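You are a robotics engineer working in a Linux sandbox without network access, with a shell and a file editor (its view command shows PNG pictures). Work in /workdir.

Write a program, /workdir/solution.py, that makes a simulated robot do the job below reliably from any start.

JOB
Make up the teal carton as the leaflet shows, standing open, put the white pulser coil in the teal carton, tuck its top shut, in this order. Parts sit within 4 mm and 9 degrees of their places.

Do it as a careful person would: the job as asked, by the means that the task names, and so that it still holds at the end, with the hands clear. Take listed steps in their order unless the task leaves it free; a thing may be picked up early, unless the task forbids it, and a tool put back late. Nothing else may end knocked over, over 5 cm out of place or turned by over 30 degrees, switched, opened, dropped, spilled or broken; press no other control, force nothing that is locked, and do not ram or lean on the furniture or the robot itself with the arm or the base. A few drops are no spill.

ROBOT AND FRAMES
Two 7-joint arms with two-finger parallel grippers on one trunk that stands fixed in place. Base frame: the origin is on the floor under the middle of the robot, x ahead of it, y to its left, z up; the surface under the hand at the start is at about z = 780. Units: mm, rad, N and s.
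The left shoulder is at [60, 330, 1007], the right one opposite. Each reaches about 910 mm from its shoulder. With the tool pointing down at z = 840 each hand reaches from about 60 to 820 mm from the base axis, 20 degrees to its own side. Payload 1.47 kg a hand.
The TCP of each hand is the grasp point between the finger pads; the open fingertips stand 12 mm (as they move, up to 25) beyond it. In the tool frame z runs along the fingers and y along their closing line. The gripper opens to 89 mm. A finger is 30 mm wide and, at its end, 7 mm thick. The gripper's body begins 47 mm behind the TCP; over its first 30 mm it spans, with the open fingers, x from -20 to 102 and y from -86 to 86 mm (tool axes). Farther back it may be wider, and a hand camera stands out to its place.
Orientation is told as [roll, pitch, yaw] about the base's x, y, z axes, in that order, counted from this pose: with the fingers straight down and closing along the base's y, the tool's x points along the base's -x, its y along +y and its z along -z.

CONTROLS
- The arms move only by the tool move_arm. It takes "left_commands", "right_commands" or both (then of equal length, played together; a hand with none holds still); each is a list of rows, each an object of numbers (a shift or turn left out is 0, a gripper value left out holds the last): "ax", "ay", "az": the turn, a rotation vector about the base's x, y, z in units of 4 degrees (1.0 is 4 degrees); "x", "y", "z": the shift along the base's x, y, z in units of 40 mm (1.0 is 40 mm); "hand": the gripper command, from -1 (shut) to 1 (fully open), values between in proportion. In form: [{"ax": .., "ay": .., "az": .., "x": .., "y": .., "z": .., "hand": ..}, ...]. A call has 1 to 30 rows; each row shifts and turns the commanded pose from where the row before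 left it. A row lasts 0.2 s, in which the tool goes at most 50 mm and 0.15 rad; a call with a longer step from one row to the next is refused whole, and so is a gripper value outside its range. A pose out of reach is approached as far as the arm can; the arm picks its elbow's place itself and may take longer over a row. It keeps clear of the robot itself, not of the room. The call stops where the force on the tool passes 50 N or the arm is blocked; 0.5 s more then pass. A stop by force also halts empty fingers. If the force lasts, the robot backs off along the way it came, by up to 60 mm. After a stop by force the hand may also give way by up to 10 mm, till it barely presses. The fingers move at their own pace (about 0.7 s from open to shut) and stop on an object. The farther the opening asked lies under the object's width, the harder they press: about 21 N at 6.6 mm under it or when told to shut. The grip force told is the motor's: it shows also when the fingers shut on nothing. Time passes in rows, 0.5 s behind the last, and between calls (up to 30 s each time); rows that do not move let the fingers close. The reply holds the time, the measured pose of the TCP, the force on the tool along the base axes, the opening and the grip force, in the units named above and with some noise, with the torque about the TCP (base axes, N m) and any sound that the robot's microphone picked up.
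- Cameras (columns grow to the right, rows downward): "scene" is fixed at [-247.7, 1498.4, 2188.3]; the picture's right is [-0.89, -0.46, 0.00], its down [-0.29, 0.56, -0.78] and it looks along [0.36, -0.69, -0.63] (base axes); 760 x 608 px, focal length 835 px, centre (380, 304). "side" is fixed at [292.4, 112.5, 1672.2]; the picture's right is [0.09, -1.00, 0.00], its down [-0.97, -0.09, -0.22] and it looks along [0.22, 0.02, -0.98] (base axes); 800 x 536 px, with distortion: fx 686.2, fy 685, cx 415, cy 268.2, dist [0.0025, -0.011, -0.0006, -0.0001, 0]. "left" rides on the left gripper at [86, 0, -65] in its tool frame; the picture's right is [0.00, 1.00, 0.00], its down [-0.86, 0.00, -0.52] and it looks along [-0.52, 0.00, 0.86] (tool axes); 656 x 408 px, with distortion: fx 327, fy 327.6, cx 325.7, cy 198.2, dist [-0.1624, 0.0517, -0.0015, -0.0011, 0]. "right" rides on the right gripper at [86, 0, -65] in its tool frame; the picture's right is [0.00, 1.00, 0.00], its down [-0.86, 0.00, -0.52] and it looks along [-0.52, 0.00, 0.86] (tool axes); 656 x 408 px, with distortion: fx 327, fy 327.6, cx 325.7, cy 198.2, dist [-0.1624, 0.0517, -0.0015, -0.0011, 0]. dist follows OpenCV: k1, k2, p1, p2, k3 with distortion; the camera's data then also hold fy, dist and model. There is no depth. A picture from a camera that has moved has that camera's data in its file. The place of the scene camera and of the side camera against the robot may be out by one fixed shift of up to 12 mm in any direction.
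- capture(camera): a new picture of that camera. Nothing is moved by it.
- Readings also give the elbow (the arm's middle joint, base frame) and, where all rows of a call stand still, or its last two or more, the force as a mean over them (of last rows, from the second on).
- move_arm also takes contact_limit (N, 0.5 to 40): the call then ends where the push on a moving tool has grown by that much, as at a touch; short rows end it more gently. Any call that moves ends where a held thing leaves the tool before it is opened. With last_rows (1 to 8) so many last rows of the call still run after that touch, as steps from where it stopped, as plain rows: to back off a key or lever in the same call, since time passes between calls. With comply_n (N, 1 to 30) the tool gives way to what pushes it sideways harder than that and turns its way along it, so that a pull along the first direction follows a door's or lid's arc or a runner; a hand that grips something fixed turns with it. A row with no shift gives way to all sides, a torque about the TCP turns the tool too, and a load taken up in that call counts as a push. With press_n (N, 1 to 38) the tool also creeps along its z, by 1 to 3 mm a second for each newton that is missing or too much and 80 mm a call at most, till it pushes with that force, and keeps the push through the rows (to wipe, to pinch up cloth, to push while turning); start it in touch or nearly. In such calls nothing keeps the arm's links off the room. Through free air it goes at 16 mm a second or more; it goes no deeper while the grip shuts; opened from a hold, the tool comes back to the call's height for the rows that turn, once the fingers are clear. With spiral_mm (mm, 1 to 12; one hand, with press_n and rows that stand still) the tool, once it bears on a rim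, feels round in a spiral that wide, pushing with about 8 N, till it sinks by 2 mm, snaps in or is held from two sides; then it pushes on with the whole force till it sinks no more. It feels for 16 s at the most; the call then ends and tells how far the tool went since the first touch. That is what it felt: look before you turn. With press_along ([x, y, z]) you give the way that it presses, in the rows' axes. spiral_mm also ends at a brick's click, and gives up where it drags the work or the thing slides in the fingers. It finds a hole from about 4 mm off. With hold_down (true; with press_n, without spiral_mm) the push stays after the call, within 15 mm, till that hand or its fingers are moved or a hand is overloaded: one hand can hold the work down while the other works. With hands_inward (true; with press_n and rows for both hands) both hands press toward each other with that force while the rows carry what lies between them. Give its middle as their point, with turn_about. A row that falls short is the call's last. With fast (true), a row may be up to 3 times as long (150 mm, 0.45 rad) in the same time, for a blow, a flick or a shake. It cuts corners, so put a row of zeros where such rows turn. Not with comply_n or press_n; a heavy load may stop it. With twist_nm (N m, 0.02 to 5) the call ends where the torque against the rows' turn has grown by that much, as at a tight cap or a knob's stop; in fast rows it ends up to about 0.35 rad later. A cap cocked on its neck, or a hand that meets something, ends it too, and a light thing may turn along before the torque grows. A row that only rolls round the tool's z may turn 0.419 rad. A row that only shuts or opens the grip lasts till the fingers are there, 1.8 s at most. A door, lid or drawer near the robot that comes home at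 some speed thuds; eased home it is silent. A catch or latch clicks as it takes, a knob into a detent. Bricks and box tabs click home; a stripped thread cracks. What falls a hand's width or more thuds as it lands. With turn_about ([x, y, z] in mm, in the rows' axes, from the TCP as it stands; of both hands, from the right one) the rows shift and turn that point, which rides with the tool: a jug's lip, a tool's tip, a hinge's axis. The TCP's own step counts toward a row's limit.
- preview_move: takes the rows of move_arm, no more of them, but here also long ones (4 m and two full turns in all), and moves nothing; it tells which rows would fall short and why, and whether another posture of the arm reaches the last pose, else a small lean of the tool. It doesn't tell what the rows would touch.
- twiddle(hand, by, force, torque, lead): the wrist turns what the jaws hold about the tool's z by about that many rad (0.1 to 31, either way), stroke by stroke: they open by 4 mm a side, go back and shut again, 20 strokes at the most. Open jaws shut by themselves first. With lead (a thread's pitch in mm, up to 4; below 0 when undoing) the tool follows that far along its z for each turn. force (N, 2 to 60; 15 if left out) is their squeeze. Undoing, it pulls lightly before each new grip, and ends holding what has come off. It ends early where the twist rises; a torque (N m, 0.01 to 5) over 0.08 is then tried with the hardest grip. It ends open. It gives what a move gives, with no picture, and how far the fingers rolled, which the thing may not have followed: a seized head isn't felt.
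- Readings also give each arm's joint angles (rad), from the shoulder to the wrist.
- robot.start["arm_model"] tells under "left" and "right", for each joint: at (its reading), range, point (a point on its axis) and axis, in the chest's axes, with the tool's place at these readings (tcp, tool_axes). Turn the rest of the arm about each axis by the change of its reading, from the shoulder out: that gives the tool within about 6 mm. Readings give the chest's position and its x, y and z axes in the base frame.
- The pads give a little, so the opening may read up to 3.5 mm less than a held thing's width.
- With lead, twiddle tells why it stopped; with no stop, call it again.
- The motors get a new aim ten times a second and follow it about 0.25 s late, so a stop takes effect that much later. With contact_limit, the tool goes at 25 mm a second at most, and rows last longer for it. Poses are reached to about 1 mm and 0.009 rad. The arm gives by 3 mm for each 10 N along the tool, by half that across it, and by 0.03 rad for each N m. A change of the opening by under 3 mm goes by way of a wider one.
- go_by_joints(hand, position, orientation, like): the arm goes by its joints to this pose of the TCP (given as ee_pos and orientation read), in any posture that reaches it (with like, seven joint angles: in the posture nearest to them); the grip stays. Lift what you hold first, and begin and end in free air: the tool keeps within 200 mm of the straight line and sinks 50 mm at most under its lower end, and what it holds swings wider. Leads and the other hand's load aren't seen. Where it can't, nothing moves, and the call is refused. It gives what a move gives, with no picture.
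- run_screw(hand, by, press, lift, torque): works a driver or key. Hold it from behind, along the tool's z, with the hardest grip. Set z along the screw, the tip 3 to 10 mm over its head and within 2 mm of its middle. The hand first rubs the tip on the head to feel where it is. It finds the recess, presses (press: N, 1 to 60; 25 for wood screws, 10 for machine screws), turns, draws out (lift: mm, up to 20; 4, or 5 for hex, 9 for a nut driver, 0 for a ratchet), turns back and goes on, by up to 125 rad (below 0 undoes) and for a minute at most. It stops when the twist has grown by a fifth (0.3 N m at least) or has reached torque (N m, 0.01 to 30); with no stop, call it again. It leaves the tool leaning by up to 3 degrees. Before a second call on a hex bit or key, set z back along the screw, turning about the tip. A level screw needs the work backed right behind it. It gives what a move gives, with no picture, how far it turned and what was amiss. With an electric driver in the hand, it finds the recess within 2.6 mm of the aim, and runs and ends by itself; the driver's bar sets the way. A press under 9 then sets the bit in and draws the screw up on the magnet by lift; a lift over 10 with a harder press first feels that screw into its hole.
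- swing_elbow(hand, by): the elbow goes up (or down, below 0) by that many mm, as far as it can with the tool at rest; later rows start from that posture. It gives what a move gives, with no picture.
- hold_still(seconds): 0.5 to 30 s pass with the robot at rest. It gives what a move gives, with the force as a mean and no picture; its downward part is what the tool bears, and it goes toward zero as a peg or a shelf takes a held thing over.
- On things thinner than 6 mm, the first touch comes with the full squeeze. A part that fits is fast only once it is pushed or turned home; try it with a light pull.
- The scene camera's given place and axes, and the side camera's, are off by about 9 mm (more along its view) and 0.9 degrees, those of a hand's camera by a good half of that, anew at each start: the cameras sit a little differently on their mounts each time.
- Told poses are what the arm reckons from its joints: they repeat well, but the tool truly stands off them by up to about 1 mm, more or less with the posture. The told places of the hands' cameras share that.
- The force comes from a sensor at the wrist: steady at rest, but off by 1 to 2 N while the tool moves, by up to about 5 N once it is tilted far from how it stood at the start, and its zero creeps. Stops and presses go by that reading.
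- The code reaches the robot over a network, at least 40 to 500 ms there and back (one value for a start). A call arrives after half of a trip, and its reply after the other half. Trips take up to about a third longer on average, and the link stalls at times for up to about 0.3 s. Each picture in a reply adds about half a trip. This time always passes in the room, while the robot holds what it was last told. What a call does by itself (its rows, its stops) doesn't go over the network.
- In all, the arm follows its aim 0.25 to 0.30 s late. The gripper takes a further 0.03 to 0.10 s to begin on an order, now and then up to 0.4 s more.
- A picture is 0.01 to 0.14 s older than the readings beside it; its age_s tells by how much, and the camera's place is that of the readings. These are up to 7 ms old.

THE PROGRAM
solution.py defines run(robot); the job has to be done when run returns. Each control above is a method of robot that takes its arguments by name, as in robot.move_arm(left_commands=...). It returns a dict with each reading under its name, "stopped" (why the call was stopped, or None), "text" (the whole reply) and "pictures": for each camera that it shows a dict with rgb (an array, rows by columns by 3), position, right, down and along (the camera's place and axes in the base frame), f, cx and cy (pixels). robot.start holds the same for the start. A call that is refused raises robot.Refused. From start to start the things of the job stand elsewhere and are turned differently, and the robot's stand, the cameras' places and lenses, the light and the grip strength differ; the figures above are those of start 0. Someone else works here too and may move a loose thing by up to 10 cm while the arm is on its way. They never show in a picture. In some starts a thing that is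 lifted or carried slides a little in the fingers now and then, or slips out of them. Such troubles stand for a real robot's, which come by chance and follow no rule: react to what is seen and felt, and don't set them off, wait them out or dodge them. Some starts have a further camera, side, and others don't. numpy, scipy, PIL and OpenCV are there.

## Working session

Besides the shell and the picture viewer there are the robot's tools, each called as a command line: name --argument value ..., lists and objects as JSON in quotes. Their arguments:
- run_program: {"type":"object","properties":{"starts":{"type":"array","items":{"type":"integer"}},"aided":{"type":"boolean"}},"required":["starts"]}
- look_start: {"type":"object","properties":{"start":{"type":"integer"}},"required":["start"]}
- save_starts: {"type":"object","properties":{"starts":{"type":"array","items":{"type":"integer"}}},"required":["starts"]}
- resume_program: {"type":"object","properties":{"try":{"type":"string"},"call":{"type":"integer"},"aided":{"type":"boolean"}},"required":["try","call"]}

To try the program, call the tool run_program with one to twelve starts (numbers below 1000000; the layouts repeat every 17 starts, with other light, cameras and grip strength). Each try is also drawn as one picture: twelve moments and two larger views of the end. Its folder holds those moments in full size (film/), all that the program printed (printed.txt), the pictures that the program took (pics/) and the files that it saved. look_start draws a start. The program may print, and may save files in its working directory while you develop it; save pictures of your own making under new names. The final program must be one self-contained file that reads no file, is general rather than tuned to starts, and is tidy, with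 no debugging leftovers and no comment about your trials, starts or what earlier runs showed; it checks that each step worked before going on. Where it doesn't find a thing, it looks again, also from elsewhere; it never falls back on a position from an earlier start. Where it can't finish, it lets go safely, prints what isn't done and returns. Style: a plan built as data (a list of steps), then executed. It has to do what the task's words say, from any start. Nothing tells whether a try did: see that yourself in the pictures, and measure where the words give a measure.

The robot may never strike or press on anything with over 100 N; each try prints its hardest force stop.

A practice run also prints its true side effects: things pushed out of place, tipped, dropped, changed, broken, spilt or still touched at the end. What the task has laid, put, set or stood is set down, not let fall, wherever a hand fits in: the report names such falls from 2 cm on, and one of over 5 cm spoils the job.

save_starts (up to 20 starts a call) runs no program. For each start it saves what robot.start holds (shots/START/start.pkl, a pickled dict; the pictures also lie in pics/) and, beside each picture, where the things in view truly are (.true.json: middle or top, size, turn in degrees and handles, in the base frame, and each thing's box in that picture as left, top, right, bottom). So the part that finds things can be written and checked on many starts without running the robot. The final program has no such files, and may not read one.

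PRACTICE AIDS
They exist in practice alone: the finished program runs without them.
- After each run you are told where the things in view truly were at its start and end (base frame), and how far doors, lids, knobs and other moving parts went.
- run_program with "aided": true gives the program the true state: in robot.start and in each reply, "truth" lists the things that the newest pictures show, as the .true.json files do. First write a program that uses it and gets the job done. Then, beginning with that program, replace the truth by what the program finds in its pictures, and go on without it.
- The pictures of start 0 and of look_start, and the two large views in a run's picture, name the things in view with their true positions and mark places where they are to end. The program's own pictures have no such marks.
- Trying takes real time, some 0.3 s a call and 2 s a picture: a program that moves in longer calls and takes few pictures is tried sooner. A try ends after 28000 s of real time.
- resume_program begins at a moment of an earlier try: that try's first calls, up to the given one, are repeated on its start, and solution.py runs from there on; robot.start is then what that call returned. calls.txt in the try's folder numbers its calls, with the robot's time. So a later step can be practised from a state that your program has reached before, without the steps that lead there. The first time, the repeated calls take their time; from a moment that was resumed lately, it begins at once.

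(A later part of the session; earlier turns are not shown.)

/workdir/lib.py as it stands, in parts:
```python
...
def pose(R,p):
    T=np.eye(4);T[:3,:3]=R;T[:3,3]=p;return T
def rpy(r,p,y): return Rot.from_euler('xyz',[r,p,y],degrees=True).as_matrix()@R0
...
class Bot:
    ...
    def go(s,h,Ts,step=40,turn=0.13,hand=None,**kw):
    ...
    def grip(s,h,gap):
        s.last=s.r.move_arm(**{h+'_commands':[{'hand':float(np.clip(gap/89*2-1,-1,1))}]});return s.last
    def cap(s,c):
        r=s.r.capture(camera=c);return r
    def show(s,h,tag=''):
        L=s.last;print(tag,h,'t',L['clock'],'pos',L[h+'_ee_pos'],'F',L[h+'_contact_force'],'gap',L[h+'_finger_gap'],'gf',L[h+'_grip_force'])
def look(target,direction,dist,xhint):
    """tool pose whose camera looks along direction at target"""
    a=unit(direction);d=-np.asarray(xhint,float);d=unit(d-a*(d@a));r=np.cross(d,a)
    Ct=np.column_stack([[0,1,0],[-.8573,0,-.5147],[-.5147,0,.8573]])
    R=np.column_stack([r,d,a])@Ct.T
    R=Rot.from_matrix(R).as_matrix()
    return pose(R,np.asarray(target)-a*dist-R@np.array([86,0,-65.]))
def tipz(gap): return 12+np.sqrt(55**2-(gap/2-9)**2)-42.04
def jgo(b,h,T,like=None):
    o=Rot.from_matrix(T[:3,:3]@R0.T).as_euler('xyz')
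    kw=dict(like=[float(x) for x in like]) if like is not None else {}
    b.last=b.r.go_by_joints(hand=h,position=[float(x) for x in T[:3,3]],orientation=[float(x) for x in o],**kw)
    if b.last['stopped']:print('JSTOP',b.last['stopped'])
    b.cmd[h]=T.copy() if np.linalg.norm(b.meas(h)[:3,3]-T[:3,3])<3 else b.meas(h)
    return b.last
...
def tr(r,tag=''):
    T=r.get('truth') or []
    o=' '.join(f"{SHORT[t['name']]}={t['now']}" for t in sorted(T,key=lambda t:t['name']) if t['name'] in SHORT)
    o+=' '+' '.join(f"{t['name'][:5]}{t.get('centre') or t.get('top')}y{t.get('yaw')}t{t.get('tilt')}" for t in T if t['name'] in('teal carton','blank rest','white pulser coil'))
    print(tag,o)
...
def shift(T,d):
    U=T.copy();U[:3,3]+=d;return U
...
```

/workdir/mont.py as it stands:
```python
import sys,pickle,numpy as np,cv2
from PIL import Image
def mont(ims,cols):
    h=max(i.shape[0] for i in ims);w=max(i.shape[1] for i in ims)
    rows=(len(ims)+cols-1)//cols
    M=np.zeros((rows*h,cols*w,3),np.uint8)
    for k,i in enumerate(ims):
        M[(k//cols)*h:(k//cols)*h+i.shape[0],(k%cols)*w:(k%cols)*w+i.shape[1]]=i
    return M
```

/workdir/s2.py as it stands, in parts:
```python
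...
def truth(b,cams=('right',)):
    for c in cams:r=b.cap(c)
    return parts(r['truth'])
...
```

```bash
cd /workdir && cat s1.py s2.py exp.py mk.sh rp.sh pv.py crop.py; ls runs
```

```text
def open_flat(b,W):
    h='left'
    b.go('right',pose(rpy(0,0,0),[400,-300,1120]))
    jgo(b,h,pose(rpy(0,0,-90),[450,200,1050]),[0.6,0.37,-0.11,1.98,0.06,0.8,2.03])
    def P(x,z,be,gap=88.8): # near fingertip inner edge
        R=rot([0,1,0],-be)@rpy(0,0,-90)
        ny=R[:,1]*np.sign(R[0,1])
        return W@pose(R,np.array([x,0,z])+ny*gap/2-R[:,2]*tipz(gap))
    def M(x,z,be,gap,back=10.5): # point on the tool axis, back from the tips
        R=rot([0,1,0],-be)@rpy(0,0,-90)
        return W@pose(R,np.array([x,0,z])-R[:,2]*(tipz(gap)-back))
    b.go(h,[P(-48,900,12),P(-48,820,12)])
    b.go(h,[P(-48,788,12),P(-40,788,12)],step=5)
    b.go(h,[P(-40,788,3.5),P(-40,790,-2.5)],turn=.03)
    b.grip(h,80)
    b.go(h,M(4,822,-2.5,80),step=6)
    t=np.radians(22);L=40.5
    c=np.array([36,797])
    b.go(h,M(c[0]-L*np.sin(t),c[1]+L*np.cos(t),22,37),step=10)
    b.grip(h,37)
    b.r.hold_still(seconds=1)
    for g,be,x,z in((48,22,19,830),(58,20,17,826),(68,12,14,824),(76,0,14,824)):
        b.go(h,M(x,z,be,g),step=10,hand=g/44.5-1)
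    b.r.hold_still(seconds=2)
    def G(gap):
        R=rot([1,0,0],-15)@rpy(0,0,-90)
        return W@pose(R,np.array([14,-3,796+44-26])-R[:,2]*tipz(gap))
    b.go(h,G(44))
    b.grip(h,38)
    b.go(h,shift(G(44),[0,0,40]),step=10);tube(b,W,'lift')
np.set_printoptions(precision=1,suppress=True,linewidth=150)
KP={'BL':(22,-22.5,0),'TL':(-22,22.5,0),'BD1':(0,-21.55,22),'BD2':(0,-21.55,-22),'TD1':(0,21.55,22),'TD2':(0,21.55,-22)}
def kfit(p):
    n=[k for k in KP if k in p];A=np.array([KP[k] for k in n],float);B=np.array([p[k]['pivot'] for k in n],float)
    A2=list(A-A.mean(0));B2=list(B-B.mean(0))
    for k in n:
        ax=np.array(p[k]['axis']);m=np.array([0,0,1.]) if k[1]=='L' else np.array([1.,0,0])
        R=Rot.align_vectors(B-B.mean(0),A-A.mean(0))[0].as_matrix()
        A2.append(m*60);B2.append(ax*60*np.sign(ax@R@m))
    R=Rot.align_vectors(B2,A2)[0].as_matrix()
    return pose(R,B.mean(0)-R@A.mean(0))
EB=pose(np.column_stack([[-1,0,0],[0,0,-1],[0,-1,0]]),[0,-22,0])
ET=pose(np.column_stack([[1,0,0],[0,0,-1],[0,1,0]]),[0,22,0])
def truth(b,cams=('right',)):
    for c in cams:r=b.cap(c)
    return parts(r['truth'])
def st(b,tag,end='B',cam='right'):
    p=truth(b,(cam,));L=b.last
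    snd=[l for l in L['text'].split('\n') if 'lick' in l or 'sound' in l or 'hear' in l]
    print(tag,' '.join(f"{k}={p[end+k]['now']}" for k in('D1','D2','L','T') if end+k in p),'S',p['S']['now'] if 'S' in p else '','F',np.array(L['right_contact_force']),'g',L['right_finger_gap'],snd or '')
    return p
def tip(E,R,p,gap,side=0):
    """tool pose with fingertip (middle, or inner edge of the finger on side +-y of the tool) at p in E"""
    return E@pose(R,np.asarray(p,float)-R[:,2]*tipz(gap)-R[:,1]*side*gap/2)
def station(b):
    K=kfit(truth(b,('left',)));b.HK=HK=np.linalg.inv(K)@b.meas('left')
    Ks=pose(rot([0,0,1],12)@rot([1,0,0],-90),(470,60,950))
    b.go('left',[shift(b.cmd['left'],[0,0,80]),Ks@HK])
    E=Ks@EB
    jgo(b,'right',tip(E,frame([0,0,-1],x=[-1,0,0]),[3,0,110],88),[0.7,0.2,0,1.6,0,1.3,.5])
def RV(tau): return frame([-np.sin(np.radians(tau)),0,-np.cos(np.radians(tau))],x=[0,1,0])
def d2(a): return np.array([np.sin(np.radians(a)),0,np.cos(np.radians(a))])
HG=np.array([-22,0,.5])
def square(b,E,h='right'):
    Rd=frame([0,0,-1],x=[-1,0,0])
    b.go(h,tip(E,Rd,[0,0,80],60),hand=60/44.5-1)
    b.go(h,tip(E,Rd,[0,0,-8],46),step=15)
    b.grip(h,43);st(b,'w');print(b.last['right_grip_force'])
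    b.grip('left',50);st(b,'h open')
    b.grip('left',39);st(b,'h shut')
    b.grip(h,56);st(b,'w open')
def dust(b,E,end='B',h='right',hold=3):
    Rd=frame([0,0,-1],x=[-1,0,0])
    b.go(h,tip(E,Rd,[3,0,9],58),step=15)
    b.grip(h,8)
    b.go(h,[tip(E,Rd,[3,0,2],8),tip(E,Rd,[3,0,-2.5],8)],step=4);st(b,'pressed',end)
    b.r.hold_still(seconds=hold)
    b.go(h,tip(E,Rd,[3,0,75],8),step=15);st(b,'up',end)
def prefold(b,E,end='B',h='right'):
    g=6.5
    b.go(h,tip(E,RV(0),[-22,0,75],16),hand=16/44.5-1)
    b.go(h,tip(E,RV(0),HG+45*d2(0),g),step=10);b.grip(h,g)
    Ts=[]
    for th,tau,s,t in((-12,8,6,2),(-25,15,6,2),(-38,22,6,2),(-50,27,5,2),(-61,30,3,2)):
        R=RV(tau);Ts.append(tip(E,R,HG+43*d2(th)-s*R[:,1]-t*R[:,2],g,-1))
    b.go(h,Ts,step=5);b.grip(h,16)
    T=b.cmd[h];b.go(h,shift(T,-T[:3,2]*50),step=8);st(b,'prefolded',end)
def sweep(b,E,h='right'):
    R=RV(8);g=40
    b.go(h,tip(E,R,[-66,0,60],g,-1),hand=g/44.5-1)
    b.go(h,[tip(E,R,p,g,-1) for p in([-66,0,20],[-45,0,24],[-15,0,27],[0,0,22],[5,0,15])],step=8);st(b,'swept')
def press(b,E,h='right'):
    R=RV(8);g=40
    for z in(12,10.5,9,8,7,5.5,4,2,0.5):
        b.go(h,tip(E,R,[6,0,z],g,-1),step=2);st(b,z)
        if np.linalg.norm(b.last['right_contact_force'])>6:break
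    b.go(h,tip(E,R,[6,0,40],g,-1),step=10);st(b,'up')
def vgo(b,E,steps,h='right',step=5,**kw):
    """steps: (tau,x,z,gap,side); gap is ramped with the rows"""
    rows=[];T0=b.cmd[h];g0=b.gap[h] if hasattr(b,'gap') else b.last[h+'_finger_gap']
    for tau,x,z,g,side in steps:
        T=tip(E,RV(tau),[x,0,z],g,side);r=b.rows(T0,[T],step,.08)
        for i,q in enumerate(r):q['hand']=(g0+(g-g0)*(i+1)/len(r))/44.5-1
        rows+=r;T0=T;g0=g
    for i in range(0,len(rows),30):
        b.last=b.r.move_arm(**{h+'_commands':rows[i:i+30]},**kw)
        if b.last['stopped']:print('STOP',b.last['stopped']);b.cmd[h]=b.meas(h);break
    else:b.cmd[h]=T0
    b.gap={h:g0}
def close(b,E,end='B',h='right'):
    b.gap={h:b.last[h+'_finger_gap']}
    vgo(b,E,[(15,14,55,78,1)],step=25);vgo(b,E,[(15,14,3,78,1)],step=8)
    vgo(b,E,[(15,14,3,30.5,1)],step=3);st(b,'over',end)
    vgo(b,E,[(13,-4,22,30.5,-1),(11,1,16.5,30.5,-1),(10,5,11.5,30.5,-1),(10,5.5,11.5,18,-1)],step=4);st(b,'V',end)
    for x2 in np.arange(23,18,-.45):
        vgo(b,E,[(10,x2,8.5,18,1),(10,x2,7,18,1)],step=2)
        vgo(b,E,[(10,26,8,18,1),(5,8,5.6,18,-1)],step=2);F=b.last[h+'_contact_force'][2];st(b,round(x2,2),end)
        if F<1:
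            vgo(b,E,[(0,9,2,18,-1)],step=2)
            if 'click' in b.last['text']:break
        vgo(b,E,[(10,26,9.5,18,1)],step=3)
    vgo(b,E,[(0,8,75,18,-1)],step=15);st(b,'up',end)
def flip(b):
    Kt=pose(rot([0,0,1],12)@np.column_stack([[-1,0,0],[0,0,1],[0,1,0]]),(470,60,950))
    T0=b.cmd['left'];T1=Kt@b.HK
    Tm=T0@pose(rot([0,0,1],90),[0,0,0])
    b.go('right',shift(b.cmd['right'],[0,-120,50]))
    b.go('left',[Tm,T1]);print(b.last['left_joint angles'])
    return Kt
def run(robot):
    b=Bot(robot)
    station(b)
    En=pose(rot([0,0,1],12)@rot([1,0,0],-90),(470,60,950))@EB
    E=kfit(truth(b))@EB;E[:3,:3]=En[:3,:3]
    a=b.meas('left')[:3,1];a*=np.sign(a@E[:3,0]);E[:3,:3]=frame([0,0,1],x=a)
    square(b,E);K=kfit(truth(b));E=K@EB;b.HK=np.linalg.inv(K)@b.meas('left')
    dust(b,E);prefold(b,E);close(b,E)
    Kt=flip(b);E=Kt@ET
    b.go('right',tip(E,RV(0),[-22,0,110],16),hand=16/44.5-1)
    E=kfit(truth(b))@ET
    prefold(b,E,'T')
    b.go('right',shift(b.cmd['right'],[0,-150,60]))
    Ks=pose(rot([0,0,1],10)@np.column_stack([[-1,0,0],[0,0,1],[0,1,0]]),(480,-40,830))
    b.go('left',Ks@b.HK);b.show('left')
    b.go('left',shift(Ks@b.HK,[0,0,-35]),step=3,contact_limit=3);b.show('left');tr(b.cap('left'))
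#!/bin/bash
cat "$@" > /workdir/solution.py
#!/bin/bash
cat $(ls -d runs/* | tail -1)/printed.txt | cut -c1-${1:-220}
#!/usr/bin/env python3
import sys,glob,os
from mont import *
# pv.py run scale cols names...
run=sorted(glob.glob(f'runs/{sys.argv[1]}*'))[-1];sc=float(sys.argv[2]);cols=int(sys.argv[3])
fs=[]
for n in sys.argv[4:]: fs+=sorted(glob.glob(f'{run}/pics/{n}*.png')) or sorted(glob.glob(f'{run}/{n}*.png'))
if len(sys.argv)==4: fs=[f for f in sorted(glob.glob(f'{run}/pics/*.png')) if '/000_' not in f]
ims=[]
for f in fs:
    im=cv2.resize(np.array(Image.open(f).convert('RGB')),None,fx=sc,fy=sc,interpolation=cv2.INTER_CUBIC if sc>1 else cv2.INTER_AREA)
    cv2.putText(im,os.path.basename(f)[:-4],(4,14),0,.45,(255,255,0),1);ims.append(im)
Image.fromarray(mont(ims,cols)).save('v/a.png');print(len(ims))
#!/usr/bin/env python3
import sys,glob,os
from mont import *
# crop.py cam x0 y0 x1 y1 scale cols [indices]   (latest run; env RUN to choose)
run=sorted(glob.glob('runs/'+os.environ.get('RUN','')+'*'))[-1];cam=sys.argv[1];x0,y0,x1,y1=map(int,sys.argv[2:6]);sc=float(sys.argv[6]);cols=int(sys.argv[7])
fs=[f for f in sorted(glob.glob(f'{run}/pics/*{cam}.png')) if '/000_' not in f]
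print(len(fs))
if len(sys.argv)>8: fs=[fs[int(i)] for i in sys.argv[8:] if int(i)<len(fs)]
ims=[]
for f in fs:
    im=cv2.resize(np.array(Image.open(f).convert('RGB'))[y0:y1,x0:x1],None,fx=sc,fy=sc,interpolation=cv2.INTER_CUBIC if sc>1 else cv2.INTER_AREA)
    cv2.putText(im,os.path.basename(f)[:-4],(4,14),0,.45,(255,255,0),1);ims.append(im)
Image.fromarray(mont(ims,cols)).save('v/a.png')
002_start1
003_start1
004_start1
005_start1
006_start1
007_start1
007_start5
008_start9
009_start9
010_start9
011_start9
012_start9
013_start9
014_start9
015_start9
016_start9
017_start9
018_start9
019_start9
020_start9
021_start10
022_start10
023_start10
```

View /workdir/start0/pics/000_scene.png

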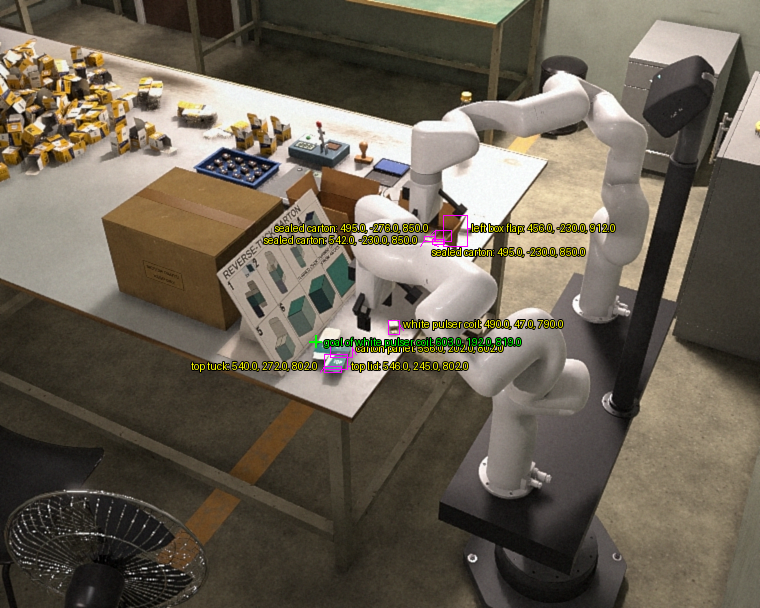

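```bash
cd /workdir && ls runs/023_start10 runs/023_start10/film; tail -5 runs/023_start10/calls.txt; cat runs/023_start10/printed.txt | tail -8; ls shots/10 shots/10/pics; cat shots/10/pics/000_scene.true.json | head -c 3000
```

```text
runs/023_start10:
calls.txt
film
film.png
pics
printed.txt
solution.py

runs/023_start10/film:
00_42s.png
01_57s.png
02_68s.png
03_80s.png
04_92s.png
05_104s.png
06_119s.png
07_134s.png
08_149s.png
09_168s.png
10_188s.png
11_208s.png
121 200.8 s capture
122 202.8 s move_arm
123 204.4 s move_arm
124 207.1 s move_arm
125 207.4 s capture
18.05 D1=89.3 D2=100.0 L=90.0 T=102.8 S 89.9 F [ 0.2  0.4 -0.1] g 17.6 
up D1=89.3 D2=100.0 L=90.0 T=102.8 S 89.9 F [ 0.   0.5 -0.1] g 17.6 
[0.035, -0.012, 0.103, 2.506, 1.686, 1.155, -2.477]
prefolded D1=0.0 D2=-0.0 L=-33.7 T=81.7 S 89.9 F [ 0.2  0.4 -0.2] g 16.0 
 left t 204.4 pos [478.0, -22.4, 832.6] F [0.3, 0.1, -0.4] gap 45.6 gf 13.3
STOP left stopped in row 9 (left hand): the force on the tool changed by as much as was asked; the commanded pose now lies on the row's line, as far along as the tool got
 left t 207.1 pos [478.5, -21.5, 812.6] F [-0.2, -0.1, -0.1] gap 45.6 gf 13.2
 BD1=89.3 BD2=100.0 BL=90.0 BT=102.8 P=89.8 P=89.8 S=89.8 TD1=0.0 TD2=-0.0 TL=-32.9 TT=81.7 teal [461.0, -42.0, 808.0]y-80.0t0 white[540.0, 52.0, 790.0]y23.0t0 teal [483.0, -38.0, 788.0]y-80.0tNone blank[539.0, 187.0, 789.0]y-100.0t0
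shots/10:
pics
start.pkl

shots/10/pics:
000_left.json
000_left.png
000_left.true.json
000_right.json
000_right.png
000_right.true.json
000_scene.json
000_scene.png
000_scene.true.json
000_side.json
000_side.png
000_side.true.json
{"time_s": 0.0, "things": [{"name": "white pulser coil", "centre": [540.0, 52.0, 790.0], "size": [38.0, 24.0, 20.0], "yaw": 23.0, "tilt": 0, "foot_top_z": [780.0, 800.0], "box": [338, 365, 369, 402]}, {"name": "teal carton", "top": [554.0, 163.0, 819.0], "size": [42.0, 42.0], "yaw": 170.0}, {"name": "back box flap", "centre": [565.0, -244.0, 915.0], "handles": [[565.0, -236.0, 940.0]], "moves": "turns", "axis": [1.0, 0.0, 0.0], "pivot": [565.0, -257.0, 881.0], "now": -18.0, "shut_open": [90.0, -18.0], "box": [505, 401, 702, 608]}, {"name": "top lid", "centre": [522.0, 235.0, 802.0], "handles": [[525.0, 247.0, 801.0]], "moves": "turns", "axis": [-0.98, 0.18, 0.0], "pivot": [518.0, 213.0, 801.0], "now": 0.0, "shut_open": [90.0, 0.0], "box": [224, 264, 273, 299]}, {"name": "top tuck", "centre": [527.0, 262.0, 802.0], "handles": [[528.0, 266.0, 801.0]], "moves": "turns", "axis": [-0.98, 0.18, 0.0], "pivot": [526.0, 256.0, 801.0], "now": 0.0, "shut_open": [90.0, 0.0], "box": [223, 260, 259, 275]}, {"name": "carton panel", "centre": [514.0, 191.0, 802.0], "moves": "turns", "axis": [-0.18, -0.98, 0.0], "pivot": [489.0, 173.0, 801.0], "now": 6.0, "shut_open": [0.0, 90.0], "box": [236, 287, 288, 325]}, {"name": "side panel", "centre": [514.0, 191.0, 799.0], "handles": [[497.0, 195.0, 801.0]], "moves": "turns", "axis": [0.18, 0.98, 0.0], "pivot": [532.0, 165.0, 797.0], "now": 6.0, "shut_open": [0.0, 90.0], "box": [249, 314, 288, 326]}, {"name": "bottom label-side dust flap", "centre": [507.0, 160.0, 799.0], "handles": [[507.0, 154.0, 799.0]], "moves": "turns",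 "axis": [-0.98, 0.18, 0.1], "pivot": [510.0, 170.0, 799.0], "now": -0.0, "shut_open": [90.0, 0.0], "box": [251, 316, 288, 337]}, {"name": "top far-side dust flap", "centre": [562.0, 215.0, 800.0], "handles": [[564.0, 221.0, 799.0]], "moves": "turns", "axis": [-0.98, 0.18, 0.1], "pivot": [561.0, 204.0, 799.0], "now": 0.0, "shut_open": [90.0, 0.0], "box": [270, 270, 308, 287]}, {"name": "carton panel", "centre": [558.0, 183.0, 800.0], "moves": "turns", "axis": [0.18, 0.98, 0.0], "pivot": [575.0, 157.0, 797.0], "now": 6.0, "shut_open": [0.0, 90.0], "box": [274, 279, 325, 313]}, {"name": "blank rest", "centre": [539.0, 187.0, 789.0], "size": [44.0, 86.0, 19.0], "yaw": -100.0, "tilt": 0, "foot_top_z": [780.0, 799.0], "box": [241, 311, 292, 337]}, {"name": "bottom far-side dust flap", "centre": [553.0, 151.0, 799.0], "handles": [[551.0, 146.0, 799.0]], "moves": "turns", "axis": [0.98, -0.18, -0.1], "pivot": [554.0, 162.0, 799.0], "now": 0.0, "shut_open": [90.0, 0.0], "box": [290, 304, 329, 323]}, {"name": "bottom tuck", "centre": [544.0, 112.0, 796.0], "handles": [[544.0, 109.0, 797.0]], "moves": "turns", "axis": [-0.98, 0.18, 0.0], "pivot": [545.0, 119.0, 797.0], "now": -0.0, "shut_open": [90.0, 0.0], "box": [304, 329, 342, 348]}, {"name": "bottom lid", "centre": [549.0, 140.0, 796.0], "handles": [[547.0, 127.0, 797.0]], "moves": "turns", "axis": [-0.98, 0.18, 0.0], "pivot": [553.0, 161.0, 797.0], "now": 
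```

View /workdir/runs/023_start10/film.png

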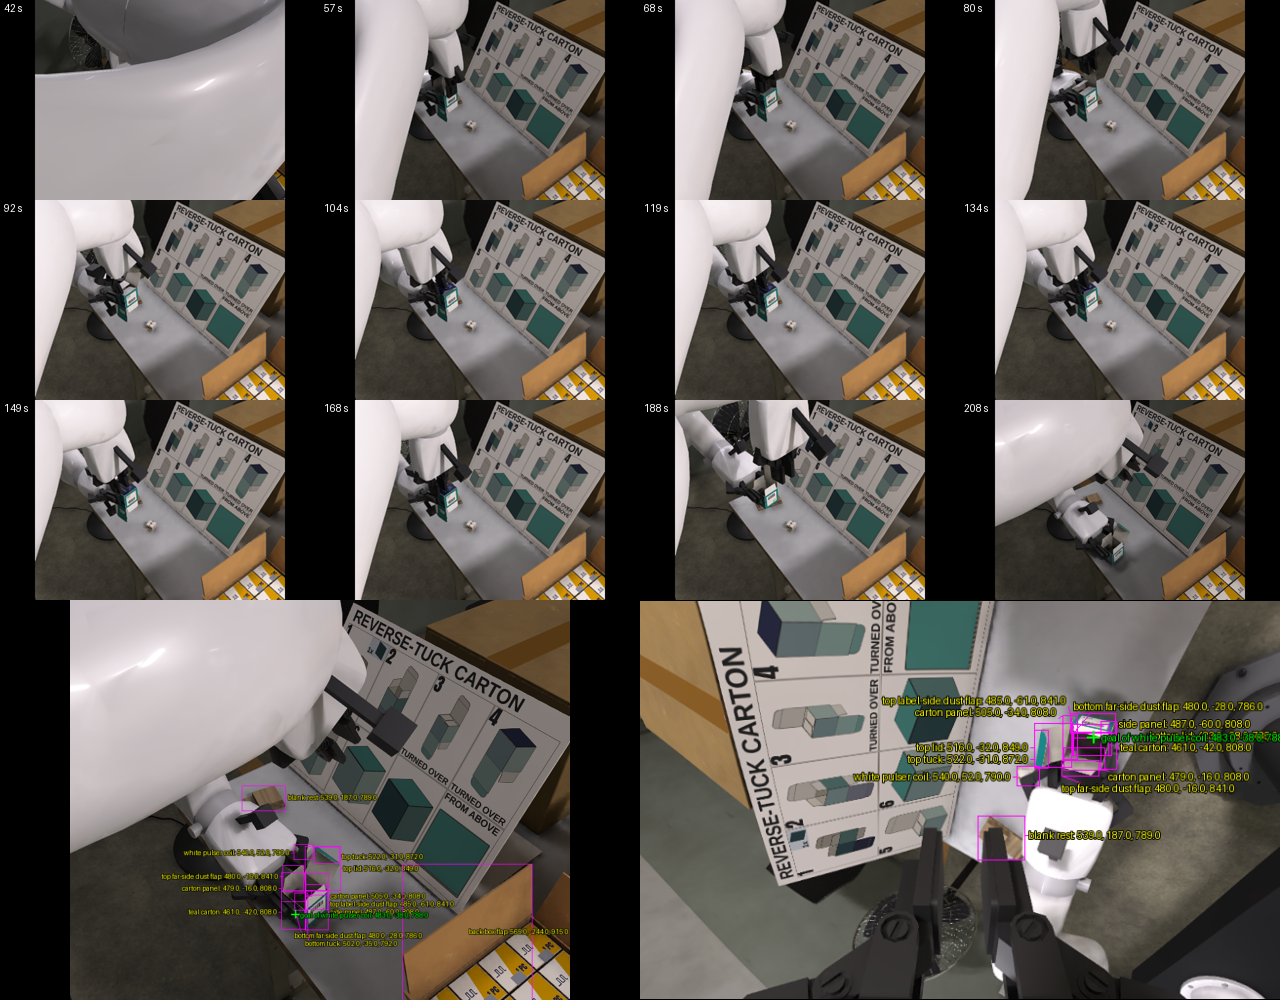

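```bash
cd /workdir && cat > exp.py <<'EOF'
def run(robot):
    b=Bot(robot)
    T=b.cmd['left']
    for dz in (18,20,22,23,24,25,26,27):
        b.go('left',shift(T,[0,0,-dz]),step=3);L=b.last
        print(dz,L['left_ee_pos'],L['left_contact_force'],L['left_moment'])
        if abs(L['left_contact_force'][2])>6:break
    tr(b.cap('left'));b.cap('scene');b.cap('right')
EOF
./mk.sh lib.py s1.py s2.py exp.py
```

```text
(no output)
```

resume_program --try "023_start10" --call 123 --aided true

```text
start 10: the program ran to its end; ended at 214 s after 9 calls; force stops 0; side effects: teal carton is still touched; teal carton  back is still touched; picture: runs/024_start10/film.png
truly, at the start (base frame, mm): white pulser coil middle [540.0, 52.0, 790.0], turned 23.0 degrees; teal carton top [554.0, 163.0, 819.0], turned 170.0 degrees; back box flap middle [565.0, -244.0, 915.0], turned to -18.0 degrees (shut 90.0, open -18.0); top lid middle [522.0, 235.0, 802.0], turned to 0.0 degrees (shut 90.0, open 0.0); top tuck middle [527.0, 262.0, 802.0], turned to 0.0 degrees (shut 90.0, open 0.0); carton panel middle [514.0, 191.0, 802.0], turned to 6.0 degrees (shut 0.0, open 90.0); side panel middle [514.0, 191.0, 799.0], turned to 6.0 degrees (shut 0.0, open 90.0); bottom label-side dust flap middle [507.0, 160.0, 799.0], turned to -0.0 degrees (shut 90.0, open 0.0); top far-side dust flap middle [562.0, 215.0, 800.0], turned to 0.0 degrees (shut 90.0, open 0.0); carton panel middle [558.0, 183.0, 800.0], turned to 6.0 degrees (shut 0.0, open 90.0); blank rest middle [539.0, 187.0, 789.0], turned -100.0 degrees; bottom far-side dust flap middle [553.0, 151.0, 799.0], turned to 0.0 degrees (shut 90.0, open 0.0); bottom tuck middle [544.0, 112.0, 796.0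], turned to -0.0 degrees (shut 90.0, open 0.0); bottom lid middle [549.0, 140.0, 796.0], turned to -0.0 degrees (shut 90.0, open 0.0); left box flap middle [456.0, -330.0, 912.0], turned to -18.0 degrees (shut 90.0, open -18.0); sealed carton middle [495.0, -283.0, 850.0], turned 0.0 degrees
truly, at the end (base frame, mm): teal carton middle [460.0, -43.0, 807.0], turned -80.0 degrees; white pulser coil middle [540.0, 52.0, 790.0], turned 23.0 degrees; teal carton top [482.0, -39.0, 786.0], turned -80.0 degrees; carton panel middle [478.0, -17.0, 807.0], turned to 89.8 degrees (shut 0.0, open 90.0); bottom far-side dust flap middle [479.0, -28.0, 785.0], turned to 89.3 degrees (shut 90.0, open 0.0); top far-side dust flap middle [480.0, -17.0, 839.0], turned to 0.0 degrees (shut 90.0, open 0.0); carton panel middle [504.0, -35.0, 807.0], turned to 89.8 degrees (shut 0.0, open 90.0); bottom lid middle [482.0, -39.0, 784.0], turned to 90.0 degrees (shut 90.0, open 0.0); bottom tuck middle [502.0, -35.0, 791.0], turned to 102.8 degrees (shut 90.0, open 0.0); bottom label-side dust flap middle [486.0, -50.0, 786.0], turned to 100.0 degrees (shut 90.0, open 0.0); side panel middle [486.0, -61.0, 806.0], turned to 89.8 degrees (shut 0.0, open 90.0); top label-side dust flap middle [485.0, -62.0, 839.0], turned to -0.0 degrees (shut 90.0, open 0.0); top lid middle [516.0, -34.0, 848.0], turned to -32.5 degrees (shut 90.0, open 0.0); top tuck middle [522.0, -33.0, 870.0], turned to 81.7 degrees (shut 90.0, open 0.0); blank rest middle [539.0, 187.0, 789.0], turned -100.0 degrees; back box flap middle [565.0, -244.0, 915.0], turned to -18.0 degrees (shut 90.0, open -18.0)
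truly, parts that move: back box flap turns from 90 (shut) to -18 (open) degrees: -18 at the start, -18 to -18 on the way, -18 at the end; top lid turns from 90 (shut) to 0 (open) degrees: 0 at the start, -59.4 to 0.3 on the way, -32.5 at the end; top tuck turns from 90 (shut) to 0 (open) degrees: 0 at the start, 0 to 81.7 on the way, 81.7 at the end; carton panel turns from 0 (shut) to 90 (open) degrees: 6 at the start, 6 to 6 on the way, 6 at the end; side panel turns from 0 (shut) to 90 (open) degrees: 6 at the start, 6 to 90.2 on the way, 89.8 at the end; bottom label-side dust flap turns from 90 (shut) to 0 (open) degrees: -0 at the start, -0 to 100 on the way, 100 at the end; top far-side dust flap turns from 90 (shut) to 0 (open) degrees: 0 at the start, 0 to 0 on the way, 0 at the end; carton panel turns from 0 (shut) to 90 (open) degrees: 6 at the start, 6 to 6 on the way, 6 at the end
18 [478.2, -21.9, 814.0] [0.1, 0.0, -0.5] [-0.05, -0.01, -0.02]
20 [477.9, -22.0, 812.5] [-0.4, 0.1, -0.5] [-0.07, -0.04, 0.04]
22 [478.1, -22.1, 811.6] [-0.7, 0.0, 2.9] [0.24, 0.12, 0.04]
23 [478.2, -22.2, 811.2] [-1.0, 0.5, 4.1] [0.35, 0.18, 0.06]
24 [478.1, -22.2, 811.3] [-0.3, -0.2, 4.5] [0.35, 0.17, 0.06]
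25 [477.9, -22.4, 811.0] [-0.2, -0.5, 6.5] [0.56, 0.23, 0.01]
 BD1=89.3 BD2=100.0 BL=90.0 BT=102.8 P=89.8 P=89.8 S=89.8 TD1=0.0 TD2=-0.0 TL=-32.6 TT=81.7 teal [460.0, -43.0, 807.0]y-80.0t1 white[540.0, 52.0, 790.0]y23.0t0 teal [482.0, -39.0, 786.0]y-80.0tNone blank[539.0, 187.0, 789.0]y-100.0t0
```

```bash
cd /workdir && cat kin.py | head -40; python3 - <<'EOF'
import pickle,numpy as np,json,glob
print(sorted(glob.glob('runs/024_start10/pics/*.png')))
f=sorted(glob.glob('runs/024_start10/pics/*left.json'))[-1];print(open(f).read()[:600])
EOF
./pv.py 024 1.5 1 0*right
```

```text
import numpy as np
from scipy.spatial.transform import Rotation as Rot
class Kin:
    def __init__(s,start,h):
        m=start['arm_model'][h];c=np.array(start['chest position'])
        s.at=np.array(m['at']);s.lim=np.array(m['range']);s.p=np.array(m['point'])+c
        s.a=np.array(m['axis']);s.a/=np.linalg.norm(s.a,axis=1)[:,None]
        s.tcp=np.array(m['tcp'])+c;s.R=Rot.from_matrix(np.array(m['tool_axes']).T).as_matrix()
        s.K=[np.array([[0,-z,y],[z,0,-x],[-y,x,0]]) for x,y,z in s.a]
    def fk(s,q):
        R=np.eye(3);t=np.zeros(3);P=[];A=[]
        for i in range(7):
            P.append(R@s.p[i]+t);A.append(R@s.a[i])
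            d=q[i]-s.at[i];K=s.K[i];Q=np.eye(3)+np.sin(d)*K+(1-np.cos(d))*K@K
            t=t+R@(s.p[i]-Q@s.p[i]);R=R@Q
        T=np.eye(4);T[:3,:3]=R@s.R;T[:3,3]=R@s.tcp+t
        return T,np.array(P),np.array(A)
    def ik(s,T,q0,it=60,qn=None):
        q=np.array(q0,float)
        for k in range(it):
            F,P,A=s.fk(q)
            e=np.r_[(T[:3,3]-F[:3,3])/300,Rot.from_matrix(T[:3,:3]@F[:3,:3].T).as_rotvec()]
            J=np.r_[np.cross(A,F[:3,3]-P).T/300,A.T]
            Ji=J.T@np.linalg.inv(J@J.T+1e-4*np.eye(6))
            dq=Ji@e
            if qn is not None and k<it-8: dq+=0.3*(np.eye(7)-Ji@J)@(qn-q)
            elif np.abs(e).max()<1e-4:break
            dq*=min(1,0.4/max(np.abs(dq).max(),1e-9))
            q=np.clip(q+dq,s.lim[:,0],s.lim[:,1])
        return q,np.abs(e).max()
    def margin(s,q): return np.minimum(q-s.lim[:,0],s.lim[:,1]-q).min()
    def sols(s,T,n=30,seed=0):
        g=np.random.default_rng(seed);out=[]
        for i in range(n):
            q,e=s.ik(T,g.uniform(s.lim[:,0],s.lim[:,1])*.7+[0,0,0,.4,0,0,0],qn=np.array([0,0,0,1.5,0,.8,0.]))
            if e<1e-3 and all(np.abs(q-o).max()>.25 for o in out):out.append(q)
        return sorted(out,key=lambda q:-s.margin(q))
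['runs/024_start10/pics/161_left.png', 'runs/024_start10/pics/162_scene.png', 'runs/024_start10/pics/163_right.png']
{"position": [471.1, 15.8, 912.0], "right": [-0.9845, -0.1751, -0.0038], "down": [-0.1256, 0.7205, -0.682], "along": [0.1222, -0.671, -0.7313], "f": 327.0, "cx": 325.7, "cy": 198.2, "fy": 327.6, "dist": [-0.1624, 0.0517, -0.0015, -0.0011, 0], "model": "radial", "age_s": 0.085}Traceback (most recent call last):
  File "/workdir/./pv.py", line 13, in <module>
    Image.fromarray(mont(ims,cols)).save('v/a.png');print(len(ims))
                    ~~~~^^^^^^^^^^
  File "/workdir/mont.py", line 4, in mont
    h=max(i.shape[0] for i in ims);w=max(i.shape[1] for i in ims)
ValueError: max() iterable argument is empty
```

View /workdir/v/a.png

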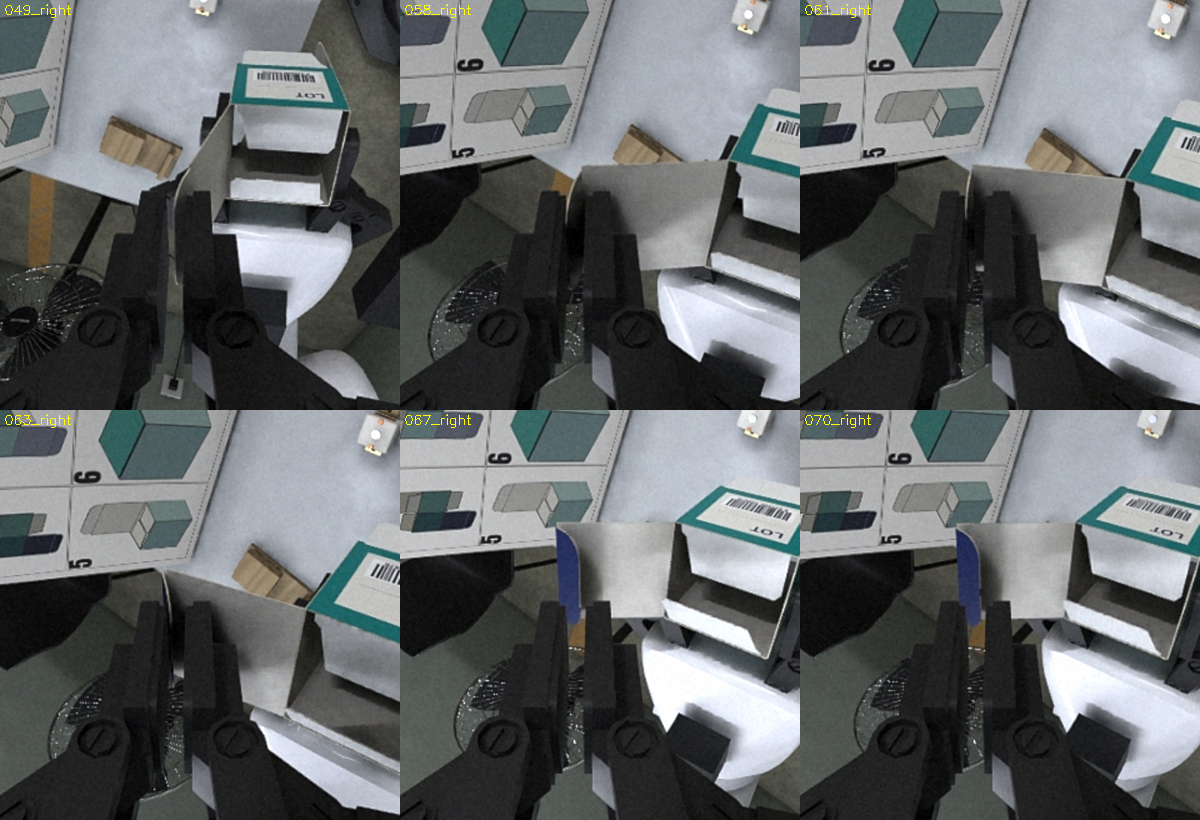

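```bash
cd /workdir && python3 - <<'EOF'
from PIL import Image
a=Image.open('runs/024_start10/pics/162_scene.png').crop((230,230,480,450)).resize((750,660),Image.LANCZOS)
b=Image.open('runs/024_start10/pics/163_right.png').crop((380,60,580,300)).resize((550,660),Image.LANCZOS)
m=Image.new('RGB',(1300,660));m.paste(a,(0,0));m.paste(b,(750,0));m.save('v/a.png')
EOF
```

```text
(no output)
```

View /workdir/v/a.png

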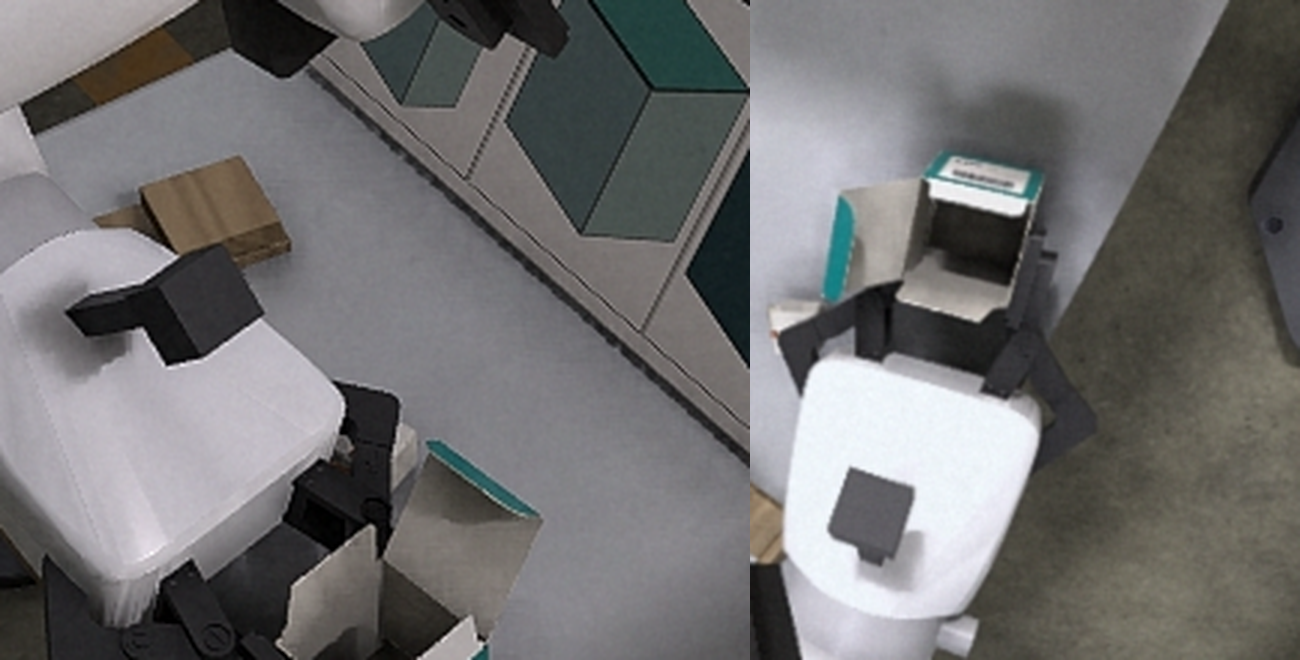

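```bash
cd /workdir
python3 - <<'EOF'
import json,glob,numpy as np
for s in range(17):
    th={}
    for f in glob.glob(f'shots/{s}/pics/*.true.json'):
        for t in json.load(open(f))['things']:
            k=t['name']
            if k=='teal carton' and 'top' in t:k='G'
            th.setdefault(k,t)
    g=th['G'];r=th.get('blank rest');c=th.get('white pulser coil')
    o=f"{s:2d} flat {g['top'][:2]} y{(g['yaw']+360)%360-180:.0f} rest {r and r['centre'][:2]} coil {c and c['centre'][:2]} {c and c['yaw']}"
    for k in th:
        if 'box flap' in k:o+=f" | {k[:5]} {th[k]['pivot']} ax{th[k]['axis'][:2]}"
    print(o, 'side' if glob.glob(f'shots/{s}/pics/*side.png') else '')
EOF
```

```text
 0 flat [603.0, 192.0] y13 rest None coil [490.0, 47.0] -53.0 | back  [565.0, -157.0, 881.0] ax[1.0, 0.0] | left  [469.0, -230.0, 878.0] ax[0.0, 1.0] side
 1 flat [547.0, 56.0] y0 rest [528.0, 77.0] coil [534.0, -44.0] 138.0 | back  [565.0, -357.0, 881.0] ax[1.0, 0.0] | left  [469.0, -430.0, 878.0] ax[0.0, 1.0] side
 2 flat [524.0, 102.0] y-22 rest [514.0, 128.0] coil [539.0, -125.0] 17.0 | back  [565.0, -257.0, 881.0] ax[1.0, 0.0] | left  [469.0, -330.0, 878.0] ax[0.0, 1.0] side
 3 flat [588.0, 74.0] y27 rest [562.0, 84.0] coil [549.0, -71.0] -19.0 | back  [565.0, -257.0, 881.0] ax[1.0, 0.0] | left  [469.0, -330.0, 878.0] ax[0.0, 1.0] side
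 4 flat [558.0, 196.0] y-5 rest [541.0, 219.0] coil [533.0, 124.0] 102.0 | left  [469.0, -230.0, 878.0] ax[0.0, 1.0] | back  [565.0, -157.0, 881.0] ax[1.0, 0.0] side
 5 flat [547.0, 83.0] y2 rest None coil [491.0, 32.0] 44.0 | back  [565.0, -307.0, 881.0] ax[1.0, 0.0] | left  [469.0, -380.0, 878.0] ax[0.0, 1.0] side
 6 flat [516.0, 143.0] y-30 rest None coil [583.0, 18.0] 40.0 | back  [565.0, -207.0, 881.0] ax[1.0, 0.0] | left  [469.0, -280.0, 878.0] ax[0.0, 1.0] side
 7 flat [508.0, 138.0] y67 rest [482.0, 128.0] coil [592.0, -78.0] 136.0 | back  [793.0, -136.0, 881.0] ax[0.71, 0.71] side
 8 flat [558.0, -6.0] y-24 rest None coil [598.0, -93.0] -67.0 | back  [565.0, -357.0, 881.0] ax[1.0, 0.0] | left  [469.0, -430.0, 878.0] ax[0.0, 1.0] side
 9 flat [571.0, 212.0] y-9 rest [555.0, 236.0] coil [530.0, 56.0] 94.0 | back  [565.0, -207.0, 881.0] ax[1.0, 0.0] | left  [469.0, -280.0, 878.0] ax[0.0, 1.0] side
10 flat [554.0, 163.0] y-10 rest [539.0, 187.0] coil [540.0, 52.0] 23.0 | back  [565.0, -257.0, 881.0] ax[1.0, 0.0] | left  [469.0, -330.0, 878.0] ax[0.0, 1.0] side
11 flat [545.0, 194.0] y-32 rest None coil [555.0, 56.0] -36.0 | back  [565.0, -207.0, 881.0] ax[1.0, 0.0] | left  [469.0, -280.0, 878.0] ax[0.0, 1.0] side
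12 flat [577.0, 66.0] y24 rest None coil [489.0, -49.0] 49.0 | back  [565.0, -357.0, 881.0] ax[1.0, 0.0] | left  [469.0, -430.0, 878.0] ax[0.0, 1.0] side
13 flat [557.0, 170.0] y-29 rest None coil [581.0, 37.0] -74.0 | back  [565.0, -257.0, 881.0] ax[1.0, 0.0] | left  [469.0, -330.0, 878.0] ax[0.0, 1.0] side
14 flat [600.0, 33.0] y14 rest [577.0, 48.0] coil [573.0, -77.0] 130.0 | back  [565.0, -357.0, 881.0] ax[1.0, 0.0] | left  [469.0, -430.0, 878.0] ax[0.0, 1.0] side
15 flat [548.0, 51.0] y-9 rest None coil [536.0, -62.0] -153.0 | back  [565.0, -307.0, 881.0] ax[1.0, 0.0] | left  [469.0, -380.0, 878.0] ax[0.0, 1.0] side
16 flat [557.0, 48.0] y12 rest [534.0, 64.0] coil [517.0, -164.0] -111.0 | back  [565.0, -307.0, 881.0] ax[1.0, 0.0] | left  [469.0, -380.0, 878.0] ax[0.0, 1.0] side
```

```bash
cd /workdir && python3 - <<'EOF'
from mont import *
ims=[]
for s in (0,2,3,4,5,7,8,11,12,13,15,16):
    im=np.array(Image.open(f'shots/{s}/pics/000_scene.png').convert('RGB'));im=cv2.resize(im,None,fx=.5,fy=.5,interpolation=cv2.INTER_AREA);cv2.putText(im,str(s),(4,14),0,.5,(255,255,0),1);ims.append(im)
Image.fromarray(mont(ims,4)).save('v/a.png')
EOF
```

```text
(no output)
```

View /workdir/v/a.png

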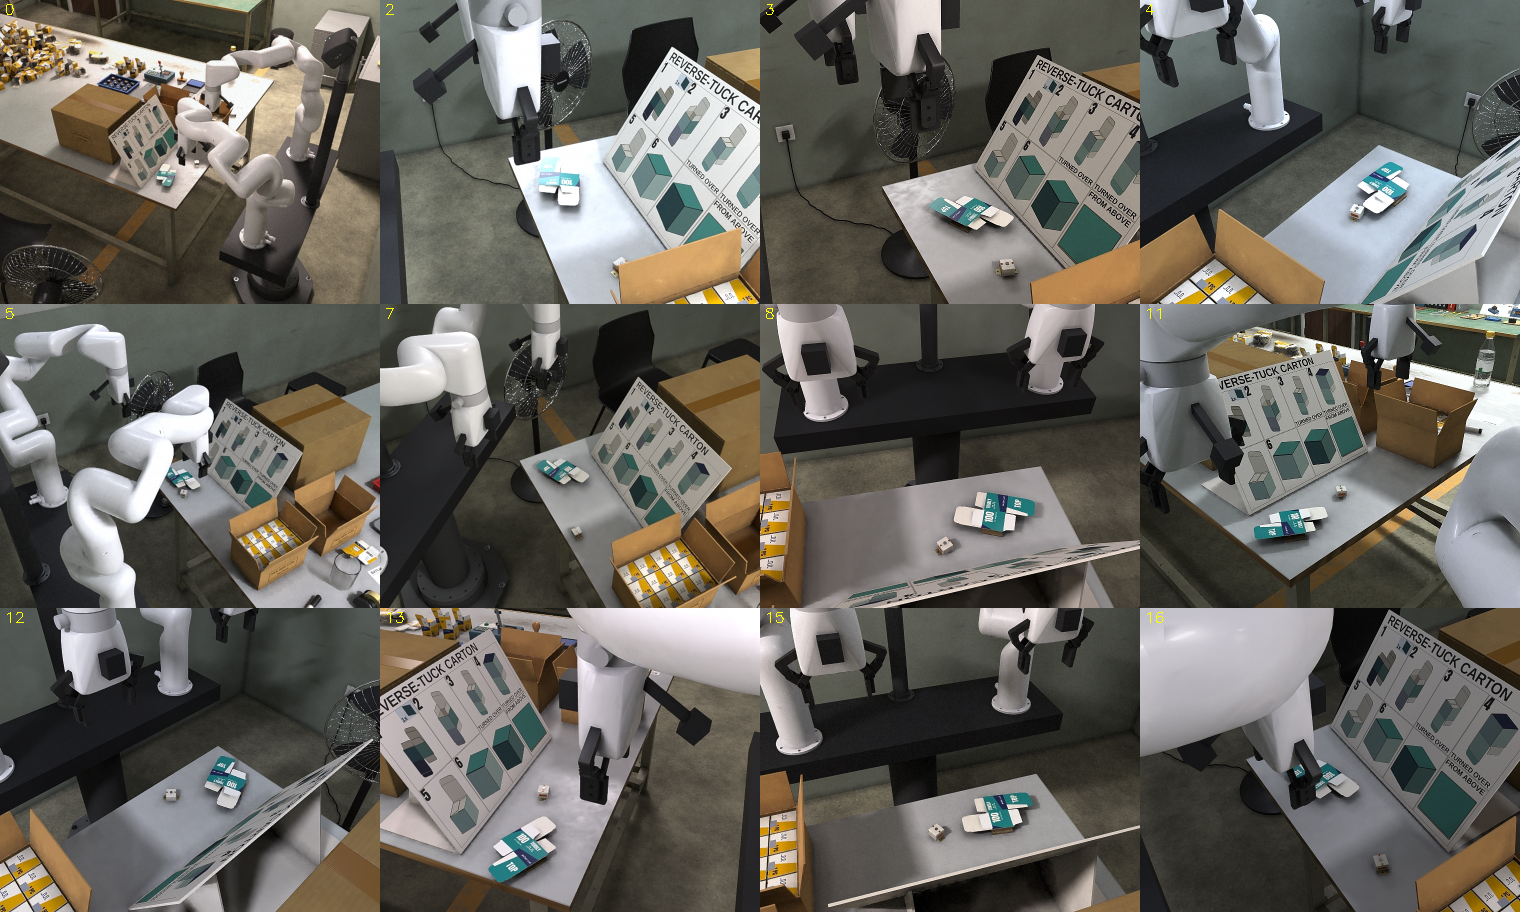

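```bash
cd /workdir && cat > exp.py <<'EOF'
def coil(b):
    c=truth(b)['coil'];print('coil',c['centre'],c['yaw'],c['tilt']);return c
def run(robot):
    b=Bot(robot)
    b.go('left',shift(b.cmd['left'],[-30,220,80]))
    c=np.array([540,52,790.]);print(b.last['right_joint angles'])
    def Rg(y):return rpy(0,0,y)
    jgo(b,'right',pose(Rg(23-180),[500,30,1000]),[0.7,0.2,0,1.6,0,1.3,.5]);print(b.last['right_joint angles'])
    for y in (23-180,23-180+45,23-90):
        R=Rg(y);b.go('right',look(c,[0,0,-1],170,-R[:,0]*-1),hand=1);b.cap('right')
        b.go('right',pose(R,c+[0,0,40]));b.cap('right')
    print(b.last['right_joint angles'])
    # along the length
    for z in (793,786,781.5):
        b.go('right',pose(Rg(23-90),[540,52,z+tipz(30)]),step=10,hand=60/44.5-1);b.grip('right',20);b.show('right',z);coil(b);b.grip('right',60)
    b.go('right',[pose(Rg(23-90),[540,52,840]),pose(Rg(23-180),[540,52,840])])
    for z in (797,794,791):
        b.go('right',pose(Rg(23-180),[540,52,z+tipz(24)]),step=10,hand=50/44.5-1);b.grip('right',15);b.show('right',z);coil(b);b.grip('right',50)
EOF
./mk.sh lib.py s1.py s2.py exp.py
```

```text
(no output)
```

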